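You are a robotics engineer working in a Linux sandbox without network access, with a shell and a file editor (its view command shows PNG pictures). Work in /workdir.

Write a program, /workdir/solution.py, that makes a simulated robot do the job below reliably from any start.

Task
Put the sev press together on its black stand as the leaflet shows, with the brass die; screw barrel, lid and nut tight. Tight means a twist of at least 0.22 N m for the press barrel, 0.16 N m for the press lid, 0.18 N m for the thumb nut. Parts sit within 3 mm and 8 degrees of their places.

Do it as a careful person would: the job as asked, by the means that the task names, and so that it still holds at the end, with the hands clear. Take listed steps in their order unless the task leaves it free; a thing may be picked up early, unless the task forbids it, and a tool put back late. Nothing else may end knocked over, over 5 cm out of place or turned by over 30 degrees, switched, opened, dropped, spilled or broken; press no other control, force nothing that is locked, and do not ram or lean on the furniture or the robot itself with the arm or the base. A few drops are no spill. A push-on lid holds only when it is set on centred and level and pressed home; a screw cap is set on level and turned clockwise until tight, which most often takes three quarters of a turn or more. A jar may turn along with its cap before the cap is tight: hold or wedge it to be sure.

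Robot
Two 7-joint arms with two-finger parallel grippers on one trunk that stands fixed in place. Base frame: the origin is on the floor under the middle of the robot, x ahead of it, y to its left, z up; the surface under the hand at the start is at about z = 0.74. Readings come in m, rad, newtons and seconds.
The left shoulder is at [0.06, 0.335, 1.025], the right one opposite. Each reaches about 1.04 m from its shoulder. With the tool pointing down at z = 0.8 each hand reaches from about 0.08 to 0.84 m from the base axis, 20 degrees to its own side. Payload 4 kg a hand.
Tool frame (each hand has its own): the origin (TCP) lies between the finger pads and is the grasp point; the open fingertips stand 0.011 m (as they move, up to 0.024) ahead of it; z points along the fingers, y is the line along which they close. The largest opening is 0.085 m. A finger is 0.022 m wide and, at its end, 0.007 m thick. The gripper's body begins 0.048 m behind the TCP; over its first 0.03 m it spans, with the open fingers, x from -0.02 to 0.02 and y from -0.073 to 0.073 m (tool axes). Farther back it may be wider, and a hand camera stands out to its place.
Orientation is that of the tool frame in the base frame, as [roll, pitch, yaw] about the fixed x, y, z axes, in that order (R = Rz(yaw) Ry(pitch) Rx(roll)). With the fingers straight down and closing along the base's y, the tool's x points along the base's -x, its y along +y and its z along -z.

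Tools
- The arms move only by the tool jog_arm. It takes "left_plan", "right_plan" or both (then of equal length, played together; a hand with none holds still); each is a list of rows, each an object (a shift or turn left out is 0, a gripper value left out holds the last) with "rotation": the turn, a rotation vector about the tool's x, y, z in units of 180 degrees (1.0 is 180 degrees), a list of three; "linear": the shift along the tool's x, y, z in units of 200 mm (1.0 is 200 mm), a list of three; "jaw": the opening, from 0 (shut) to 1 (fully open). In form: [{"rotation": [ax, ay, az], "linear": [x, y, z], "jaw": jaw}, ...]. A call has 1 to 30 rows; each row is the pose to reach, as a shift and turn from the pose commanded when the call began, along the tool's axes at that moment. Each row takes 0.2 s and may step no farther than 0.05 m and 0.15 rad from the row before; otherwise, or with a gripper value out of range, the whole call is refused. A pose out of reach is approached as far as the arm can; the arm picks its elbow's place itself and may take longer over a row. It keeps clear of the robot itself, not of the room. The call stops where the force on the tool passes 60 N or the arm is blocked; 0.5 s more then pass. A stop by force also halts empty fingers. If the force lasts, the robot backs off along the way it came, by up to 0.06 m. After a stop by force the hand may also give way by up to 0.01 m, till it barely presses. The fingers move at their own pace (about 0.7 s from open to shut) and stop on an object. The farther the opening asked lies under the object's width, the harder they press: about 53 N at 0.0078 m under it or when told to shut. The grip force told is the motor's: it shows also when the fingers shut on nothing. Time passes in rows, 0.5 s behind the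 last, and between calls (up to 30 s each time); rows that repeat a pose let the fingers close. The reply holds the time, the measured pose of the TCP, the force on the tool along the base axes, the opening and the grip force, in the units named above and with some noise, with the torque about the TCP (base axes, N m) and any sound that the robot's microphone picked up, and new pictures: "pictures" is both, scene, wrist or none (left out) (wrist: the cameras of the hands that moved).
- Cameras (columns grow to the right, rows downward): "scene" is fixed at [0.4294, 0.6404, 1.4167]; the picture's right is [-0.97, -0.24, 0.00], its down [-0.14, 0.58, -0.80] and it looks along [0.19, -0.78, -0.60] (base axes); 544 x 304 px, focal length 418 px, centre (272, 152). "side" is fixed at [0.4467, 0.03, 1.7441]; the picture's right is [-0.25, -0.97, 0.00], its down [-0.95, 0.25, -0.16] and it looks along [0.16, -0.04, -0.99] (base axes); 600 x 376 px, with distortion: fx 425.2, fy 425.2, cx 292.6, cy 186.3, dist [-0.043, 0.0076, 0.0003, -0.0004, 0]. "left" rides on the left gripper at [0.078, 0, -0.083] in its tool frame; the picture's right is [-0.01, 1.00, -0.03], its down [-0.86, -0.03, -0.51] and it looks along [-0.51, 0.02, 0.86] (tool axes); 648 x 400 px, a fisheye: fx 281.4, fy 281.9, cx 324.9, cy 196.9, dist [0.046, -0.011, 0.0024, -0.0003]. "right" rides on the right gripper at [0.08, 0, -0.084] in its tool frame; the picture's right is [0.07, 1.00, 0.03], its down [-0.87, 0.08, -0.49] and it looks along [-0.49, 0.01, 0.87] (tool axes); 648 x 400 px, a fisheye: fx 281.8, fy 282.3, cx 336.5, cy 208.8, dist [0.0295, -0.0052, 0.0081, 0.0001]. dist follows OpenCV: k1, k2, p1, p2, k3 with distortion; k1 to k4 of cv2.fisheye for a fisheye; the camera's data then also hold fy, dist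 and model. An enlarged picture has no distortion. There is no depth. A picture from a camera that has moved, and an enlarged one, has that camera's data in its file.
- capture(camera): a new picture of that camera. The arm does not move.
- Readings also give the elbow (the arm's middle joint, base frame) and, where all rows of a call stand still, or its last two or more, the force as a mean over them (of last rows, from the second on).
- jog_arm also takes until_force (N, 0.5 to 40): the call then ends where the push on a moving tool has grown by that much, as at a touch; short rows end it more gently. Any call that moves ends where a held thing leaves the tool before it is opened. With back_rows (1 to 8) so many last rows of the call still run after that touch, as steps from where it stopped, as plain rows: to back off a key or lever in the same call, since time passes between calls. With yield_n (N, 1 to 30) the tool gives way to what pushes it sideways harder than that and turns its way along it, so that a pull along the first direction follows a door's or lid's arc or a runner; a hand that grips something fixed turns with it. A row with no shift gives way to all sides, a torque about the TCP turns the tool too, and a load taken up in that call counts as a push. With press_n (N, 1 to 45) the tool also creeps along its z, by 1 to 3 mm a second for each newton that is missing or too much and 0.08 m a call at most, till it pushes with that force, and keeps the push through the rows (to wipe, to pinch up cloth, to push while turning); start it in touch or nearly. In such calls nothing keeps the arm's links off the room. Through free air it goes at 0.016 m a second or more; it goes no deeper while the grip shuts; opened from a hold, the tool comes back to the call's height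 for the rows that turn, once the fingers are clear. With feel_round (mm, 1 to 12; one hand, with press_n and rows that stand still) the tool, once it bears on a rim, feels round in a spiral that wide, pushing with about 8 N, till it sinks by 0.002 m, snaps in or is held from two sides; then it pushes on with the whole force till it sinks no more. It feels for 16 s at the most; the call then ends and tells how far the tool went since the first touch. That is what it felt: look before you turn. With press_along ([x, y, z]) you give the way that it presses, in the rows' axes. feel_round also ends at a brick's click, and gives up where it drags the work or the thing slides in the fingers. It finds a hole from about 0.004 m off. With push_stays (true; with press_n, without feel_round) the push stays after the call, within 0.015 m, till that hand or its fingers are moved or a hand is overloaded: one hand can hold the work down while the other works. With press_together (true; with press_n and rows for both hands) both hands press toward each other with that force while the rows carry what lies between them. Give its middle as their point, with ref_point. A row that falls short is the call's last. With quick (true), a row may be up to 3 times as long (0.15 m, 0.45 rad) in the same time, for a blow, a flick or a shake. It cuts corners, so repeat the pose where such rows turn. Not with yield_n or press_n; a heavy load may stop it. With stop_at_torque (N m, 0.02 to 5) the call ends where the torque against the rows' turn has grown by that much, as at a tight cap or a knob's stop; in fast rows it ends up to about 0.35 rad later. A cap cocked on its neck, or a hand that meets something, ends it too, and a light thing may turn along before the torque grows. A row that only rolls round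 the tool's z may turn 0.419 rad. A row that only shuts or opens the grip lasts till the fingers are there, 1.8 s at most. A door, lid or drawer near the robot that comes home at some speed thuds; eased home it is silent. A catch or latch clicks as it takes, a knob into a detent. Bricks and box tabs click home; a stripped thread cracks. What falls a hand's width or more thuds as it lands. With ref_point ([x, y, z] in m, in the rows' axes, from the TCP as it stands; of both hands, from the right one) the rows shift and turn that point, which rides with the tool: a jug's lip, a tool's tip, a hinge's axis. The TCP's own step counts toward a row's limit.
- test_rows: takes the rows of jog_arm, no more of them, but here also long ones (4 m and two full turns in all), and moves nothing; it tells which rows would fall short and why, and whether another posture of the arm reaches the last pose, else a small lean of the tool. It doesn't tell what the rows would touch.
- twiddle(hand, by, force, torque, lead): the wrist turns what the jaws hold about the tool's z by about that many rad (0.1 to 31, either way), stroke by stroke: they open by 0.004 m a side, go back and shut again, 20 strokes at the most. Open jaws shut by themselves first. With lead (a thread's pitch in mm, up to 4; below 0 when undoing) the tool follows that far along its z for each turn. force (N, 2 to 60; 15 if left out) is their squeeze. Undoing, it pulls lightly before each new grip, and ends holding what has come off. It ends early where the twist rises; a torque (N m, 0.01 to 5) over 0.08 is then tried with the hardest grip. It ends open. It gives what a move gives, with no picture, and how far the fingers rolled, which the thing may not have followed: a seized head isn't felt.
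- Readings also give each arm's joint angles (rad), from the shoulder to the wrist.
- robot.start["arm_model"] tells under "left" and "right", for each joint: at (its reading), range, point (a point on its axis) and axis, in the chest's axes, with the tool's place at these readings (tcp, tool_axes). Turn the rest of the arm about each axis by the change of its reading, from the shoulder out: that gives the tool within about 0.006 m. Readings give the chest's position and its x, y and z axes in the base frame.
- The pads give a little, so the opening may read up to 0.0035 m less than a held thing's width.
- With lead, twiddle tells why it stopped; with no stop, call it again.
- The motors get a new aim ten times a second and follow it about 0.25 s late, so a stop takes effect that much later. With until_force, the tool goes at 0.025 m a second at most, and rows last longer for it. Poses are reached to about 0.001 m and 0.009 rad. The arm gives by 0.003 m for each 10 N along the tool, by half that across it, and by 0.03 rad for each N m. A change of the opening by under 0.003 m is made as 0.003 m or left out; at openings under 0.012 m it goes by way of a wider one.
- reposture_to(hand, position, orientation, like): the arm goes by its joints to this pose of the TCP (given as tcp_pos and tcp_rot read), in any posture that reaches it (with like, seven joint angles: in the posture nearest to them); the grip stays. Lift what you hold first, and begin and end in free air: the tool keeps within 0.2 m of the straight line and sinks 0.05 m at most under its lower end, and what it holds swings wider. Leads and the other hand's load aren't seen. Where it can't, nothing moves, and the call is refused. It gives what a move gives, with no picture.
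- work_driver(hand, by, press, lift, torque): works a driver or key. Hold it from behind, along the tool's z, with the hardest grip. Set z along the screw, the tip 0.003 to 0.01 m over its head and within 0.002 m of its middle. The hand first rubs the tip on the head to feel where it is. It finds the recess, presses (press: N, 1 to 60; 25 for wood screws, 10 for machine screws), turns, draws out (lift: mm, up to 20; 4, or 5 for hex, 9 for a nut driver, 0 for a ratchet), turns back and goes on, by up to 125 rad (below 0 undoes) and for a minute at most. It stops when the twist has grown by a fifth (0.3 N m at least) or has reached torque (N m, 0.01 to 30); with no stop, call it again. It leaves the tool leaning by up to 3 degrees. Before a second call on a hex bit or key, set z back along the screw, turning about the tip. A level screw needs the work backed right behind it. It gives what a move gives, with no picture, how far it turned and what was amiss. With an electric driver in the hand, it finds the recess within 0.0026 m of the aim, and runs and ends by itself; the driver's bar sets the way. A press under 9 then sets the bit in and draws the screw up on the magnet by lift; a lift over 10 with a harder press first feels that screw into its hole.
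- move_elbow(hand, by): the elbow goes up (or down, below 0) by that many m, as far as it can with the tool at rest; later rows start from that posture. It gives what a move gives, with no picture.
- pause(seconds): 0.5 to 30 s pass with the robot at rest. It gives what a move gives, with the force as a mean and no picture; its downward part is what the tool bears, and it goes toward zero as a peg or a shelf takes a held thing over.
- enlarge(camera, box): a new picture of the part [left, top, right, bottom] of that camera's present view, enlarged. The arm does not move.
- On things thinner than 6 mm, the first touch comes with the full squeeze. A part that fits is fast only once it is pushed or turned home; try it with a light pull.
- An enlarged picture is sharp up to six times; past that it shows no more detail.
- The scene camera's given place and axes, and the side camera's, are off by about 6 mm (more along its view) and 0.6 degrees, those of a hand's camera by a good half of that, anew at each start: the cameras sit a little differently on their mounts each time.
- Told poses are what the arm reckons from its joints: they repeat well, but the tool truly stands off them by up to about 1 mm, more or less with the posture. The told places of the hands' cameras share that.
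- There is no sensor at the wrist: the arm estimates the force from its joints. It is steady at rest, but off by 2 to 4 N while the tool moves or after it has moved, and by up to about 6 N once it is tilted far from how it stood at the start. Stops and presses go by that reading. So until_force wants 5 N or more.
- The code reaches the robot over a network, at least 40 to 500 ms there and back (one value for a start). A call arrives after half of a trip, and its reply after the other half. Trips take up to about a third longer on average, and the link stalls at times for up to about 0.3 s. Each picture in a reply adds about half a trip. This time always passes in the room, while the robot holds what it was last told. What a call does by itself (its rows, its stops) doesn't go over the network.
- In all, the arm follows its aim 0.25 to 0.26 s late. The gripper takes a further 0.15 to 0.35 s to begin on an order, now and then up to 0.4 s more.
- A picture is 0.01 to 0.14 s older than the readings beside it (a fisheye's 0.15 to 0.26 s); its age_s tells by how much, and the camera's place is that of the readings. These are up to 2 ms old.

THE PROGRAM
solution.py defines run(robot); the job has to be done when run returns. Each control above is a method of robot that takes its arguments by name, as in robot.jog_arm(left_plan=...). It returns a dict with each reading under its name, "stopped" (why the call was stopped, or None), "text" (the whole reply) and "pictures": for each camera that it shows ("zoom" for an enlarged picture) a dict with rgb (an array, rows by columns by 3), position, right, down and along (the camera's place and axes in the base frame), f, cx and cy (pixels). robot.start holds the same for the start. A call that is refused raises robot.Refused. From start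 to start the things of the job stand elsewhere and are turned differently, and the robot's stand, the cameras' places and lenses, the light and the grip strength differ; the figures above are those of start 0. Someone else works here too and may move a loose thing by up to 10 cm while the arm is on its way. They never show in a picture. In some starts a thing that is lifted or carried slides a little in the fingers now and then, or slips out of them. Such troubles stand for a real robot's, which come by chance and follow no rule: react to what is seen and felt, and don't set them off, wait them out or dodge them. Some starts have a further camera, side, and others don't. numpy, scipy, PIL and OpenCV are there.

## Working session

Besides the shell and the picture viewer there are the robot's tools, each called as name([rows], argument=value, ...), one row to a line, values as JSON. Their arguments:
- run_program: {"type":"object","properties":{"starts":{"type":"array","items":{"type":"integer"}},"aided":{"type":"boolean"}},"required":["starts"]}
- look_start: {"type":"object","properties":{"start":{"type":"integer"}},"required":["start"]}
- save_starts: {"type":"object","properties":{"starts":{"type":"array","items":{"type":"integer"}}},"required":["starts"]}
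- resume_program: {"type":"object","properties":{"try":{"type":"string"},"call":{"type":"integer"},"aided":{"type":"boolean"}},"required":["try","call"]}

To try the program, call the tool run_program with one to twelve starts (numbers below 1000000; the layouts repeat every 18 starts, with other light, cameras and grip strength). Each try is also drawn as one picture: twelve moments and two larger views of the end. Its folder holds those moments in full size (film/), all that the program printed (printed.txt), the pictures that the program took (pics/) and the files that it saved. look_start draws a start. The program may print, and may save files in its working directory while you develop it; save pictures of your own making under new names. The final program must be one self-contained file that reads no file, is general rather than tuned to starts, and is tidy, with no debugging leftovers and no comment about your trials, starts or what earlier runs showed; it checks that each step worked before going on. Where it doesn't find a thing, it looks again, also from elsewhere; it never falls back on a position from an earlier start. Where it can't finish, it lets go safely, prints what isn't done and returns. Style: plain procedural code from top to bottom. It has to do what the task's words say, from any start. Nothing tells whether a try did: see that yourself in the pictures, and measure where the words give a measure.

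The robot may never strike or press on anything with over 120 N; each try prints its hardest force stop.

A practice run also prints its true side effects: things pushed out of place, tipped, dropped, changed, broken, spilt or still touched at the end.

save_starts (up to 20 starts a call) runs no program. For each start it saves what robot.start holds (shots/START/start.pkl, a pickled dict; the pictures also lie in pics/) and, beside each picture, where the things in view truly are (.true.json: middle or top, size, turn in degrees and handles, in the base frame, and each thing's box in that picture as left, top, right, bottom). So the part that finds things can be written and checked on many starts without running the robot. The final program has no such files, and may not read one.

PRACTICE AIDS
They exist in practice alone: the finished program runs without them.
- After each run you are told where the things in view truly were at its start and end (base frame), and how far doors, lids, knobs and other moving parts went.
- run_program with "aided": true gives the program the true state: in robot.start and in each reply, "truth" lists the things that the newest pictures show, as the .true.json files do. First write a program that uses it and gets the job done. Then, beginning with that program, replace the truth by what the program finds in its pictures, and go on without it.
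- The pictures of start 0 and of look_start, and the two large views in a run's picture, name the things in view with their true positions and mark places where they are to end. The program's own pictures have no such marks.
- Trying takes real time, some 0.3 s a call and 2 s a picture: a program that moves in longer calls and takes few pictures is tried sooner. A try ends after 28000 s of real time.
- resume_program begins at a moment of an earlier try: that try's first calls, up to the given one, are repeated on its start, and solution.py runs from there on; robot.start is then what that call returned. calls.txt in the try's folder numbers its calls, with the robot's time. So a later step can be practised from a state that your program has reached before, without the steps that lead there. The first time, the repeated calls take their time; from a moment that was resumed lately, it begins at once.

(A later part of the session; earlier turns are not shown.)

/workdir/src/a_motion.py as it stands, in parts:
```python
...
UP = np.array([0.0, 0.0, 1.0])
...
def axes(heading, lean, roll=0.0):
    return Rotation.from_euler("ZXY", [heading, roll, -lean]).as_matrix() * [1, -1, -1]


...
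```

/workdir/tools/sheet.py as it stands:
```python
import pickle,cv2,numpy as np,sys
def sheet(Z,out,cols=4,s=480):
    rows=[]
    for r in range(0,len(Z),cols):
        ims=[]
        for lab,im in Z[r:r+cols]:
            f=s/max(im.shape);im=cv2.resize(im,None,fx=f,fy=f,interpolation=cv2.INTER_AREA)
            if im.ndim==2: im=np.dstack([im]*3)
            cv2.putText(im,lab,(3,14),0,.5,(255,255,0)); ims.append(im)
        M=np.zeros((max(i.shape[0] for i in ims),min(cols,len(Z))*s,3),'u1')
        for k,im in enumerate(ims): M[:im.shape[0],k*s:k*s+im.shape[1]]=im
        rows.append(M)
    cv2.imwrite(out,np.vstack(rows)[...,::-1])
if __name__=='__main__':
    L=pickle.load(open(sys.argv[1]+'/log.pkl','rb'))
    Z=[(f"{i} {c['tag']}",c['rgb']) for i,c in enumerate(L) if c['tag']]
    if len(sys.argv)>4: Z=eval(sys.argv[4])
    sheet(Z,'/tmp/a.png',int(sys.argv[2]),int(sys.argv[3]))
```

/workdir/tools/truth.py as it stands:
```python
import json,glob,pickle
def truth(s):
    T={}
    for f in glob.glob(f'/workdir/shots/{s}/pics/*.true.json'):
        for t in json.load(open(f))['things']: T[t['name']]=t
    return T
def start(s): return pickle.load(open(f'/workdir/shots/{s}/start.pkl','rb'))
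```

```bash
cd /workdir && cat > /tmp/t12.py <<'E'
exec(open('tools/dev.py').read())
D=pickle.load(open(glob.glob('runs/021*/d.pkl')[0],'rb')); sh=np.array([.06,.335,1.025])
for i,(tag,P,q,e,t) in enumerate(D):
    w=P[:3]-axes(*P[3:])[:,2]*.31-sh; w/=np.linalg.norm(w); side=np.cross(UP,w); side/=np.linalg.norm(side); up=np.cross(w,side)
    if tag!='m' or i%2==0: print(tag,P[:5],np.array(q),'sw %.2f'%np.arctan2((e-sh)@side,(e-sh)@up),'ey %.2f'%e[1],round(t-D[i-1][4],1))
E
python /tmp/t12.py; cut -c1-200 runs/021*/log.txt
```

```text
0 [ 0.45  0.3   1.06 -0.    0.3 ] [-0.11  0.   -0.2   1.86  0.03  0.98 -0.1 ] sw -0.00 ey 0.34 -84.5
m [ 0.54  0.19  1.   -1.11  0.3 ] [-0.2   0.41 -0.48  1.59 -0.05  0.98  0.9 ] sw 0.23 ey 0.37 1.3
m [ 0.6   0.1   0.95 -1.95  0.3 ] [-0.03  0.84 -0.62  1.07  0.15  1.32  1.49] sw 0.50 ey 0.35 1.0
still [ 0.6   0.1   0.95 -1.95  0.3 ] [-0.03  0.84 -0.62  1.07  0.15  1.32  1.49] sw 0.50 ey 0.35 1.6
m [ 0.6   0.1   0.95 -1.4   0.37] [-0.08  0.69 -0.54  1.35  0.01  0.99  1.07] sw 0.38 ey 0.36 1.4
m [ 0.6   0.1   0.95 -0.45  0.5 ] [ 0.33  0.45 -0.07  1.74  0.    0.45  0.06] sw 0.04 ey 0.28 1.2
still [ 0.6   0.1   0.95 -0.45  0.5 ] [ 0.34  0.45 -0.07  1.74  0.    0.45  0.06] sw 0.05 ey 0.28 1.6
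m [0.6  0.1  0.95 0.1  0.43] [ 0.81  0.53  0.43  1.61  0.02  0.68 -0.58] sw -0.22 ey 0.18 1.4
m [0.6  0.1  0.95 1.05 0.3 ] [ 0.87  0.79  0.67  1.15 -0.17  1.28 -1.38] sw -0.48 ey 0.10 1.1
still [0.6  0.1  0.95 1.05 0.3 ] [ 0.87  0.79  0.67  1.15 -0.16  1.27 -1.38] sw -0.48 ey 0.10 1.6
m [0.53 0.2  1.   0.53 0.3 ] [ 0.86  0.35  0.6   1.67  0.03  0.97 -0.84] sw -0.23 ey 0.22 1.5
still [ 0.45  0.3   1.06 -0.    0.3 ] [ 0.68 -0.02  0.58  1.88  0.05  0.98 -0.12] sw 0.01 ey 0.34 1.6
up [ 0.45  0.3   1.06 -0.    0.3 ] [ 0.68 -0.02  0.58  1.88  0.05  0.98 -0.12] sw 0.01 ey 0.34 0.8
m [ 0.49  0.24  1.03 -0.56  0.3 ] [ 0.58  0.16  0.55  1.81 -0.28  0.95  0.65] sw -0.11 ey 0.30 1.4
m [ 0.58  0.13  0.97 -1.67  0.3 ] [ 0.32  0.62  0.21  1.3  -0.45  1.25  1.68] sw -0.12 ey 0.26 1.4
still [ 0.6   0.1   0.95 -1.95  0.3 ] [ 0.31  0.76  0.14  1.09 -0.4   1.37  1.84] sw -0.08 ey 0.25 1.6
m [ 0.51  0.21  1.01 -0.84  0.3 ] [ 0.43  0.26  0.4   1.73 -0.38  0.98  0.97] sw -0.12 ey 0.29 1.4
m [ 0.45  0.3   1.06 -0.    0.3 ] [ 0.58 -0.02  0.48  1.88  0.04  0.98 -0.11] sw 0.01 ey 0.34 0.9
still [ 0.45  0.3   1.06 -0.    0.3 ] [ 0.58 -0.02  0.48  1.88  0.04  0.98 -0.11] sw 0.01 ey 0.34 1.6
up [ 0.45  0.3   1.06 -0.    0.3 ] [ 0.58 -0.02  0.48  1.88  0.04  0.98 -0.11] sw 0.01 ey 0.34 0.9
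m [ 0.5   0.25  0.98  0.95 -0.23] [ 0.43  0.51  0.6   1.5  -0.45  1.4  -0.69] sw -0.31 ey 0.25 1.4
m [ 0.55  0.2   0.9   1.9  -0.75] [ 0.19  0.63  0.53  1.9  -1.27  1.14 -0.79] sw -0.30 ey 0.29 1.4
still [ 0.55  0.2   0.9   1.9  -0.75] [ 0.2   0.63  0.53  1.9  -1.27  1.14 -0.79] sw -0.30 ey 0.29 1.6
m [ 0.56  0.18  0.91  1.4  -0.51] [ 0.32  0.72  0.54  1.47 -0.85  1.34 -0.92] sw -0.35 ey 0.25 1.6
m [ 0.59  0.13  0.94  0.39 -0.03] [ 0.59  0.74  0.52  1.16 -0.36  1.35 -0.49] sw -0.36 ey 0.18 1.4
m [ 0.62  0.09  0.97 -0.62  0.45] [ 0.48  0.5   0.2   1.54 -0.34  0.7   0.51] sw -0.10 ey 0.24 1.4
m [ 0.65  0.05  1.   -1.5   0.87] [-0.21  0.84 -0.6   1.22 -0.49  0.99  1.58] sw 0.47 ey 0.40 1.2
still [ 0.65  0.05  1.   -1.5   0.87] [-0.22  0.84 -0.6   1.23 -0.49  0.99  1.58] sw 0.47 ey 0.40 1.6
m [ 0.58  0.13  1.02 -1.    0.68] [-0.27  0.4  -0.47  1.73 -0.55  0.66  1.24] sw 0.21 ey 0.38 1.6
m [0.45 0.3  1.06 0.   0.3 ] [ 0.11 -0.    0.02  1.86  0.03  0.98 -0.11] sw -0.00 ey 0.33 1.5
still [0.45 0.3  1.06 0.   0.3 ] [ 0.11 -0.    0.02  1.86  0.03  0.98 -0.11] sw -0.00 ey 0.33 1.6
up [0.45 0.3  1.06 0.   0.3 ] [ 0.11 -0.    0.02  1.86  0.03  0.98 -0.11] sw -0.00 ey 0.33 0.9
m [ 0.7   0.2   0.9  -0.    0.45] [ 0.28  0.67  0.06  1.49  0.15  0.55 -0.36] sw -0.03 ey 0.26 1.1
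still [ 0.7   0.2   0.9  -0.    0.45] [ 0.29  0.67  0.06  1.5   0.15  0.54 -0.36] sw -0.03 ey 0.26 1.6
m [0.68 0.17 0.92 0.42 0.11] [ 0.34  0.84  0.12  0.98 -0.02  1.24 -0.67] sw -0.07 ey 0.23 1.4
m [ 0.65  0.11  0.96  1.26 -0.57] [ 0.09  0.92 -0.01  0.83 -0.55  1.53 -1.31] sw 0.04 ey 0.30 1.3
m [ 0.62  0.05  1.    2.   -1.17] [-0.28  0.69 -0.48  1.83 -1.54  0.7  -0.72] sw 0.32 ey 0.41 1.3
still [ 0.62  0.05  1.    2.   -1.17] [-0.27  0.69 -0.48  1.84 -1.56  0.69 -0.71] sw 0.32 ey 0.41 1.6
m [ 0.58  0.11  1.01  1.56 -0.84] [-0.12  0.64 -0.18  1.42 -0.79  1.21 -1.24] sw 0.13 ey 0.37 1.5
m [ 0.51  0.22  1.04  0.67 -0.19] [ 0.07  0.48 -0.14  1.28 -0.08  1.52 -0.85] sw 0.09 ey 0.32 1.4
m [ 0.45  0.3   1.06 -0.    0.3 ] [-0.07  0.01 -0.17  1.85  0.04  0.99 -0.11] sw 0.00 ey 0.34 1.0
still [ 0.45  0.3   1.06 -0.    0.3 ] [-0.07  0.   -0.17  1.86  0.05  0.98 -0.12] sw -0.00 ey 0.33 1.6
up [ 0.45  0.3   1.06 -0.    0.3 ] [-0.07  0.   -0.17  1.86  0.04  0.98 -0.12] sw -0.00 ey 0.33 0.9cut: 'runs/021*/log.txt': No such file or directory
```

```bash
cd /workdir && ls && wc -l src/* && cat mk.sh && cat src/a_motion.py
```

```text
exp
mk.sh
pics
runs
shots
solution.py
src
start0
tools
  211 src/a_motion.py
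   93 src/b_vision.py
  150 src/c_shapes.py
  158 src/d_room.py
  102 src/e_find.py
  151 src/f_parts.py
  168 src/g_plan.py
  244 src/h_steps.py
  158 src/i_job.py
 1435 total
#!/bin/bash
cd /workdir; cat src/[a-y]_*.py "$@" > solution.py; python -c "import solution" && rm -rf __pycache__
"""Puts the sev press together on its stand, working from the pictures of the two hand cameras."""
from contextlib import suppress
from types import SimpleNamespace

import cv2
import numpy as np
from scipy import ndimage
from scipy.optimize import least_squares
from scipy.spatial import cKDTree
from scipy.spatial.transform import Rotation

UP = np.array([0.0, 0.0, 1.0])
LEVEL = np.eye(3)
QUARTER = np.pi / 2
HANDS = ("left", "right")
OTHER = {"left": "right", "right": "left"}
SIDE = {"left": 1.0, "right": -1.0}
FULL_GAP = 0.085
UPPER_ARM, FOREARM = 0.42, 0.315
WRIST_BACK = 0.31      # from the TCP back to the wrist joint
ARM_REACH = 0.722      # from the shoulder to the wrist joint, with a reserve

S = SimpleNamespace()  # the robot, its last readings and all that has been found out so far


class Trouble(Exception):
    """A step did not go as planned, and may be tried again."""


class Lost(Exception):
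    """The job can't go on."""


# ---------------------------------------------------------------- poses and moves
# A pose is [x, y, z, heading, lean, roll]. The camera stands on the side of the heading, and the
# fingers swing toward that side by the lean. With no roll they close along a level line.

def wrap(angle):
    return (angle + np.pi) % (2 * np.pi) - np.pi


def toward(heading):
    return np.array([np.cos(heading), np.sin(heading), 0.0])


def spin(angle):
    return Rotation.from_rotvec(UP * angle).as_matrix()


def tilted(angle):
    return Rotation.from_rotvec([0, angle, 0]).as_matrix()


def axes(heading, lean, roll=0.0):
    return Rotation.from_euler("ZXY", [heading, roll, -lean]).as_matrix() * [1, -1, -1]


def shifted(pose, by):
    return np.r_[pose[:3] + by, pose[3:]]


def swung(pose, centre, angle):
    """A pose turned about the upright line through a centre."""
    return np.r_[centre + spin(angle) @ (pose[:3] - centre), pose[3] + angle, pose[4:]]


def bearing(hand, point):
    return np.arctan2(point[1] - S.shoulder[hand][1], point[0] - S.shoulder[hand][0])


def outward(hand, point, heading):
    """A heading, counted so that the wrist never turns through its stop."""
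    return bearing(hand, point) + wrap(heading - bearing(hand, point))


def tool(hand):
    """The measured place and axes of a tool."""
    turn = Rotation.from_euler("xyz", S.read[hand + "_tcp_rot"])
    return np.array(S.read[hand + "_tcp_pos"]), turn.as_matrix()


def pose_of(hand):
    """The pose that a hand was last sent to."""
    place, turn = S.aim[hand]
    heading, roll, back = Rotation.from_matrix(turn * [1, -1, -1]).as_euler("ZXY")
    return np.r_[place, outward(hand, place, heading), -back, roll]


def call(name, **arguments):
    reply = getattr(S.robot, name)(**arguments)
    if "left_tcp_pos" in reply:
        S.read = reply
    return reply


def steps(start, poses, step=0.045, turn=0.14):
    """Cuts the way through some poses into pieces that are short enough for rows."""
    out = []
    for pose in poses:
        change = pose - start
        count = int(max(np.linalg.norm(change[:3]) / step, np.linalg.norm(change[3:]) / turn) - 1e-6) + 1
        out += [start + change * (k + 1) / count for k in range(count)]
        start = pose
    return out


def rows_for(hand, poses, gap=None):
    place, turn = S.aim[hand]
    rows = []
    for pose in poses:
        rotation = Rotation.from_matrix(turn.T @ axes(*pose[3:])).as_rotvec()
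        rows.append({"linear": (turn.T @ (pose[:3] - place) / 0.2).tolist(), "rotation": (rotation / np.pi).tolist()})
        if gap is not None:
            rows[-1]["jaw"] = float(np.clip(gap / FULL_GAP, 0, 1))
    return rows


def play(ways, gap=None, **options):
    """Plays lists of row poses, one for each hand that moves, and ends at the first stop."""
    count = max(len(way) for way in ways.values())
    for first in range(0, count, 30):
        last = min(first + 30, count)
        parts = {hand: [way[min(k, len(way) - 1)] for k in range(first, last)] for hand, way in ways.items()}
        plans = {hand + "_plan": rows_for(hand, part, gap) for hand, part in parts.items()}
        reply = call("jog_arm", **plans, **{**options, **({"pictures": "none"} if last < count else {})})
        for hand, part in parts.items():
            S.aim[hand] = (part[-1][:3], axes(*part[-1][3:]))
            if reply["stopped"] or "press_n" in options:
                S.aim[hand] = tool(hand)
        if reply["stopped"]:
            break
    return reply


def move(hand, *poses, gap=None, step=0.045, turn=0.14, **options):
    return play({hand: steps(pose_of(hand), poses, step, turn)}, gap, **options)


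def can_follow(hand, poses):
    chosen = [poses[k] for k in np.unique(np.linspace(0, len(poses) - 1, 30).astype(int))]
    try:
        text = call("test_rows", **{hand + "_plan": rows_for(hand, chosen)})["text"]
    except S.robot.Refused as refusal:
        note("test refused", refusal)
        return False
    note("test", text[:150])
    return "every row is in reach" in text


def gap_of(hand):
    return S.read[hand + "_finger_gap"]


def grip(hand, gap):
    call("jog_arm", **{hand + "_plan": [{"jaw": float(np.clip(gap / FULL_GAP, 0, 1))}]})
    return gap_of(hand)


def stretch(hand, pose):
    """How far the wrist joint is from the shoulder."""
    return np.linalg.norm(pose[:3] - axes(*pose[3:])[:, 2] * WRIST_BACK - S.shoulder[hand])


def strain(hand, pose):
    """How awkward a pose is for an arm with its elbow up; infinite where it can't be had."""
    turn = axes(*pose[3:])
    wrist = pose[:3] - turn[:, 2] * WRIST_BACK
    length = stretch(hand, pose)
    if not 0.28 < length <= ARM_REACH:
        return np.inf
    slope = (np.arcsin((wrist - S.shoulder[hand])[2] / length)
             - np.arccos((length ** 2 + FOREARM ** 2 - UPPER_ARM ** 2) / (2 * length * FOREARM)))
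    forearm = (toward(bearing(hand, wrist)) * np.cos(slope) + UP * np.sin(slope)) @ turn
    bend, roll = np.arccos(forearm[2]), np.arctan2(forearm[1], forearm[0])
    if bend > 1.9 or abs(roll) > 2.7:
        return np.inf
    return 15 * max(length - 0.69, 0) + 3 * max(0.35 - bend, 0) + 0.12 * roll ** 2


def within_reach(hand, pose):
    """The pose, drawn toward the shoulder as far as needed."""
    pose = pose.copy()
    for _ in range(20):
        excess = stretch(hand, pose) - ARM_REACH
        if excess <= 0:
            break
        pose[:3] -= (excess + 0.0005) * toward(bearing(hand, pose))
    return pose


def begin(robot):
    S.robot, S.read = robot, robot.start
    chest = np.array(robot.start["chest position"])
    S.shoulder = {hand: chest + robot.start["arm_model"][hand]["point"][1] for hand in HANDS}
    S.aim = {hand: tool(hand) for hand in HANDS}
    S.mount = {hand: np.zeros(6) for hand in HANDS}
    S.wide, S.axis, S.lying, S.holds = {}, {}, {}, {}
    S.built, S.foreign = [], []
    S.handle = 0.0
    S.table = 0.74


def rest_pose(hand):
    return np.array([0.45, SIDE[hand] * 0.3, 1.06, 0, 0.3, 0])


def straighten(hand):
    pose = rest_pose(hand)
    call("reposture_to", hand=hand, position=pose[:3].tolist(), like=[0, 0.2, -0.3, 1.6, 0, 1.1, 0],
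         orientation=Rotation.from_matrix(axes(*pose[3:])).as_euler("xyz").tolist())
    S.aim[hand] = (pose[:3], axes(*pose[3:]))
```

```bash
cd /workdir && cat src/b_vision.py src/c_shapes.py
```

```text
# ---------------------------------------------------------------- pictures

def mounted(view, mount):
    """The place and axes of a view's camera, with a shift and turn on its bracket."""
    turn = view.tool[1]
    twist = turn @ Rotation.from_rotvec(mount[3:]).as_matrix() @ turn.T
    return view.told_eye + turn @ mount[:3], twist @ view.told_axes


def make_view(hand, picture, held_at, gap):
    view = SimpleNamespace(hand=hand, lens=picture, rgb=np.asarray(picture["rgb"]), tool=held_at)
    view.told_eye = np.array(picture["position"], float)
    view.told_axes = np.column_stack([picture[key] for key in ("right", "down", "along")])
    view.eye, view.axes = mounted(view, S.mount[hand])
    view.tone = np.log(view.rgb.astype(np.float32) + 12)
    smooth = cv2.GaussianBlur(view.tone, (0, 0), 0.7 if "model" in picture else 1.2)
    view.du = cv2.Sobel(smooth, -1, 1, 0) / 8
    view.dv = cv2.Sobel(smooth, -1, 0, 1) / 8
    uu, vv, uv = (view.du ** 2).sum(2), (view.dv ** 2).sum(2), (view.du * view.dv).sum(2)
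    view.slope = np.sqrt(uu + vv)
    view.grain = max(float(np.percentile(view.slope, 25)), 0.002)
    view.edges = {0: np.dstack([uu - vv, 2 * uv]) / (uu + vv + (5 * view.grain) ** 2)[..., None]}
    view.clear = np.ones_like(view.slope)
    for box in finger_boxes(gap):
        corners = project(view, held_at[0] + box_points(-box[0], *box, 0.02) @ held_at[1].T)
        cv2.fillConvexPoly(view.clear, cv2.convexHull(np.clip(corners, -9000, 9000).astype(np.int32)), 0)
    return view


def project(view, points, camera=None):
    eye, turn = camera or (view.eye, view.axes)
    lens = view.lens
    local = (points - eye) @ turn
    if lens.get("model") == "fisheye":
        off = np.hypot(local[..., 0], local[..., 1]) + 1e-12
        angle = np.arctan2(off, local[..., 2])
        scale = angle * np.polyval([*lens["dist"][::-1], 1], angle ** 2) / off
    else:
        scale = 1 / np.maximum(local[..., 2], 1e-4)
    focal = np.array([lens["f"], lens.get("fy", lens["f"])])
    return local[..., :2] * scale[..., None] * focal + [lens["cx"] - 0.5, lens["cy"] - 0.5]


def read_at(image, pixels, outside=0.0):
    """An image's values at a two-dimensional array of pixel places."""
    return cv2.remap(image, pixels.astype(np.float32), None, cv2.INTER_LINEAR,
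                     borderMode=cv2.BORDER_CONSTANT, borderValue=(outside,) * 4)


def disc(radius):
    span = np.arange(-int(radius), int(radius) + 1)
    return (np.hypot(*np.meshgrid(span, span)) <= radius).astype(np.uint8)


def mark_table(view):
    """Finds the bare table in a wide view, and every pixel's colour as against the table's."""
    calm = (cv2.GaussianBlur(view.slope, (0, 0), 0.8) < 2.5 * view.grain + 0.012).astype(np.uint8)
    calm[view.rgb.max(2) < 25] = 0
    count, labels, stats, _ = cv2.connectedComponentsWithStats(cv2.erode(calm, disc(3)), connectivity=4)
    height, width = calm.shape
    middle = np.bincount(labels[:height * 3 // 4, width // 4:width * 3 // 4].ravel(), minlength=count)
    core = (labels == 1 + middle[1:].argmax()).astype(np.uint8)
    small = cv2.resize(np.dstack([view.tone, np.ones_like(view.slope)]) * core[..., None], None,
                       fx=0.25, fy=0.25, interpolation=cv2.INTER_AREA)
    spread = sum(cv2.GaussianBlur(small, (0, 0), size) * share for size, share in ((2, 1), (6, 0.03), (40, 0.001)))
    ground = cv2.resize(spread[..., :3] / (spread[..., 3:] + 1e-12), (width, height))
    red, green, blue = cv2.split(cv2.GaussianBlur(view.tone, (0, 0), 0.6) - ground)
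    view.colour = np.dstack([(red + green + blue) / 3, red - green, green - blue])
    view.bare = cv2.dilate(core, disc(4.5)).astype(np.float32)


def wide_view(hand, reply):
    S.wide[hand] = make_view(hand, reply["pictures"][hand], tool(hand), gap_of(hand))
    return S.wide[hand]


def close_view(hand, point, radius):
    """An enlarged picture of what lies round a point."""
    wide, (place, turn) = S.wide[hand], tool(hand)
    as_then = wide.tool[0] + wide.tool[1] @ turn.T @ (point - place)
    half = min(radius / np.linalg.norm(as_then - wide.eye) * wide.lens["f"], 190)
    middle = np.clip(project(wide, as_then), half, np.array(wide.rgb.shape[1::-1]) - half)
    reply = call("enlarge", camera=hand, box=[int(value) for value in np.r_[middle - half, middle + half]])
    return make_view(hand, reply["pictures"]["zoom"], tool(hand), gap_of(hand))


def viewpoint(hand, eye, heading, lean):
    """The pose that brings a hand's camera to a place, or near it."""
    wide = S.wide[hand]
    on_tool = wide.tool[1].T @ (wide.eye - wide.tool[0])
    return within_reach(hand, np.r_[eye - axes(heading, lean) @ on_tool, heading, lean, 0])


# ---------------------------------------------------------------- shapes, and fitting them to pictures
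# Round things are given by their section: (radius, height above the foot) in mm.

SECTIONS = {
    "neck": [(18.9, 0), (26.2, 3.2)],
    "die": [(0, 0), (22.5, 0), (22.5, 11), (19.8, 11), (19.8, 2), (0, 2)],
    "ring": [(23.4, 0), (26.7, 0), (26.7, 8), (23.4, 8)],
    "barrel": [(28, 0), (30.6, 0), (30.6, 20), (25.2, 24), (25.2, 119), (22.5, 119), (22.5, 19), (28, 19)],
    "plunger": [(0, 0), (21.6, 0), (21.6, 10.5), (5.9, 10.5), (5.9, 125), (4, 126), (4, 154.5), (3, 156), (0, 156)],
    "stud": [(0, 143), (4, 143), (4, 154.5), (3, 156), (0, 156)],
    "lid": [(26, 0), (29.4, 0), (29.4, 18), (6.7, 18), (6.7, 14), (26, 14)],
    "buffer": [(7.4, 0), (12.9, 0), (12.9, 14), (7.4, 14)],
    "washer": [(4.7, 0), (11.9, 0), (11.9, 2), (4.7, 2)],
    "nut": [(4.5, 0), (13.7, 0), (13.7, 12), (4.5, 12)],
}
# Other things are given by chains of straight edges, in mm. The pads are in the tool's frame.
CHAINS = {
    "handle": [[(11, 60, 14), (-11, 60, 14), (-11, -60, 14), (11, -60, 14), (11, 60, 14)],
               [(4.7, 4.7, 18), (-4.7, 4.7, 18), (-4.7, -4.7, 18), (4.7, -4.7, 18), (4.7, 4.7, 18)]],
    "rest": [[(20, 20, 3), (-20, 20, 3), (-20, -20, 3), (20, -20, 3), (20, 20, 3)],
             [(12, 3.8, 14), (17.6, 3.8, 14), (17.6, -3.8, 14), (12, -3.8, 14)],
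             [(-12, 3.8, 14), (-17.6, 3.8, 14), (-17.6, -3.8, 14), (-12, -3.8, 14)]],
    "plate": [[(54, 69, 8), (-54, 69, 8), (-54, -69, 8), (54, -69, 8), (54, 69, 8)]],
    "pads": [np.multiply(chain, [1, side, 1]) for side in (1, -1) for chain in (
        [(11, 42.6, -26.2), (11, 49.4, -26.2), (11, 49.4, 11)], [(9.8, 42.6, 9.4), (9.8, 49.4, 9.4)],
        [(11, 42.6, 11), (-11, 42.6, 11), (-11, 42.6, -26.2)])],
}
NECK = 0.079   # from the table up to the ledge in the neck
LOOSE = [0.004, 0.004, 0.004, 0.001, 0.001, 0.05]


def height_of(name):
    return max(corner[-1] for corner in SECTIONS.get(name) or CHAINS[name][-1]) / 1000


def outline(name, eye):
    """Points on those edges of a thing that show from the eye, and the edges' directions (its own frame)."""
    points, directions = [], []
    for chain in CHAINS.get(name, []):
        for start, end in zip(np.array(chain[:-1]) / 1000, np.array(chain[1:]) / 1000):
            share = np.linspace(0.15, 0.85, 10 + int(np.linalg.norm(end - start) / 0.005))[:, None]
            points.append(start + share * (end - start))
            directions.append((end - start) / np.linalg.norm(end - start) + 0 * share)
    if points:
        return np.vstack(points), np.vstack(directions)
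    section = np.array(SECTIONS[name]) / 1000
    for (radius, height), (next_radius, next_height) in zip(section, np.roll(section, -1, 0)):
        if radius == 0:
            continue
        angle = np.linspace(0, 2 * np.pi, 24 + int(radius * 1200), endpoint=False)
        points.append(np.column_stack([radius * np.cos(angle), radius * np.sin(angle), height + 0 * angle]))
        directions.append(np.column_stack([-np.sin(angle), np.cos(angle), 0 * angle]))
        if radius == next_radius and next_height > height + 0.01 and np.hypot(*eye[:2]) > max(2 * radius, 0.3 * abs(eye[2])):
            for sign in (1, -1):
                side = toward(np.arctan2(eye[1], eye[0]) + sign * np.arccos(radius / np.hypot(*eye[:2])))
                heights = np.arange(height + 0.002, next_height - 0.001, 0.003)[:, None]
                points.append(radius * side + heights * UP)
                directions.append(UP + 0 * heights)
    points, directions = np.vstack(points), np.vstack(directions)
    solid = cv2.fillPoly(np.zeros((900, 200), np.uint8), [np.round(section * 5000 + [0, 50]).astype(np.int32)], 255)
    rays = (eye - points) / np.linalg.norm(eye - points, axis=1)[:, None]
    ways = points[:, None] + rays[:, None] * np.arange(0.001, 0.12, 0.001)[:, None]
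    cells = np.dstack([np.hypot(ways[..., 0], ways[..., 1]), ways[..., 2]]) * 5000 + [0, 50]
    shown = read_at(cv2.erode(solid, None), cells).max(1) < 128
    return points[shown], directions[shown]


def outline_in(view, name, place, turn):
    """A thing's outline in a view: points in its own frame, their pixels, and the edges' normals there."""
    own, directions = outline(name, turn.T @ (view.eye - place))
    pixels = project(view, place + own @ turn.T)
    along = project(view, place + (own + directions * 1e-4) @ turn.T) - pixels
    normals = along[:, ::-1] * [1, -1] / (np.linalg.norm(along, axis=1)[:, None] + 1e-12)
    clear = read_at(view.clear, pixels[None])[0] > 0.5
    return own[clear], pixels[clear], normals[clear]


def edge_scores(view, name, place, turn, shifts, blur=0.0):
    """How well a thing's outline lies on the edges of a view (0 to 1), for each of some shifts."""
    own, _, normals = outline_in(view, name, place, turn)
    if len(own) < 12:
        return np.zeros(len(shifts))
    size = round(blur * view.lens["f"] / np.linalg.norm(place - view.eye))
    if size not in view.edges:
        view.edges[size] = cv2.GaussianBlur(view.edges[0], (0, 0), size)
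    seen = read_at(view.edges[size], project(view, place + own @ turn.T + np.asarray(shifts)[:, None]))
    doubled = np.column_stack([normals[:, 0] ** 2 - normals[:, 1] ** 2, 2 * normals[:, 0] * normals[:, 1]])
    return (seen * doubled).sum(2).mean(1)


def level_shifts(reach, spacing):
    ticks = np.arange(-round(reach / spacing), round(reach / spacing) + 1) * spacing
    return np.array([[x, y, 0] for x in ticks for y in ticks if np.hypot(x, y) <= reach * 1.01])


def nearest_edges(view, name, place, turn, window):
    """For each point of an outline, the strongest edge close by: point, pixel, normal and weight (1/px)."""
    own, pixels, normals = outline_in(view, name, place, turn)
    if not len(own):
        return own, pixels, normals, np.zeros(0)
    per_metre = view.lens["f"] / np.linalg.norm(place + own @ turn.T - view.eye, axis=1)
    share = np.linspace(-1, 1, 41)
    probes = pixels[:, None] + normals[:, None] * (np.maximum(window * per_metre, 1.5)[:, None] * share)[..., None]
    across = read_at(view.du, probes) * normals[:, None, :1] + read_at(view.dv, probes) * normals[:, None, 1:]
    strength = np.linalg.norm(across, axis=2) / view.grain
    peaks = (strength == ndimage.maximum_filter1d(strength, 3, axis=1)) & (abs(share) < 1)
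    merit = peaks * strength / (strength + 8) * np.exp(-share ** 2)
    rows, best = np.arange(len(own)), merit.argmax(1)
    weights = np.clip((strength * peaks)[rows, best] / 6 - 0.3, 0, 1)
    return own, probes[rows, best], normals, weights / np.maximum(per_metre * window / 4, 0.3)


def fit_shape(views, name, place, turn, slack, frame, windows):
    """Fits a thing's place and axes to the edges; slack is how far each shift and turn may well be off."""
    middle = UP * height_of(name) / 2

    def moved(change):
        new_turn = Rotation.from_rotvec(frame @ (change[3:] * slack[3:])).as_matrix() @ turn
        return place + frame @ (change[:3] * slack[:3]) + (turn - new_turn) @ middle, new_turn

    def misfit(change, found):
        new_place, new_turn = moved(change)
        off = np.concatenate([((project(view, new_place + own @ new_turn.T) - pixels) * normals).sum(1) * weights
                              for view, (own, pixels, normals, weights) in zip(views, found)])
        return np.r_[0.4 * np.sign(off) * np.sqrt(np.log1p(off ** 2)), change]

    change = np.zeros(6)
    for window in windows:
        found = [nearest_edges(view, name, *moved(change), window) for view in views]
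        change = least_squares(misfit, change, args=(found,), max_nfev=15).x
    place, turn = moved(change)
    score = np.mean([edge_scores(view, name, place, turn, [np.zeros(3)]) for view in views])
    return SimpleNamespace(name=name, place=place, turn=turn, score=score)


def locate(views, name, place, turn, reach, slack, twists=(0,), depth=0.0, frame=LEVEL):
    """Searches for a thing along a frame's x and y, round its z, and in depth, and fits it."""
    spacing = max(reach / 10, 0.0004)
    sight = (views[0].eye - place) / np.linalg.norm(views[0].eye - place)
    shifts = np.vstack([level_shifts(reach, spacing) @ frame.T + sight * rise
                        for rise in np.arange(-depth, depth + 1e-6, 0.004)])
    middle = turn[:, 2] * height_of(name) / 2
    tries = [(place + middle - twist @ middle, twist @ turn)
             for twist in Rotation.from_rotvec(np.outer(twists, frame[:, 2])).as_matrix()]
    scores = np.array([sum(edge_scores(view, name, *start, shifts, spacing / 2) for view in views) for start in tries])
    which, shift = np.unravel_index(scores.argmax(), scores.shape)
    return fit_shape(views, name, tries[which][0] + shifts[shift], tries[which][1], np.array(slack), frame,
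                     (spacing + 0.0008, 0.001, 0.0006))
```

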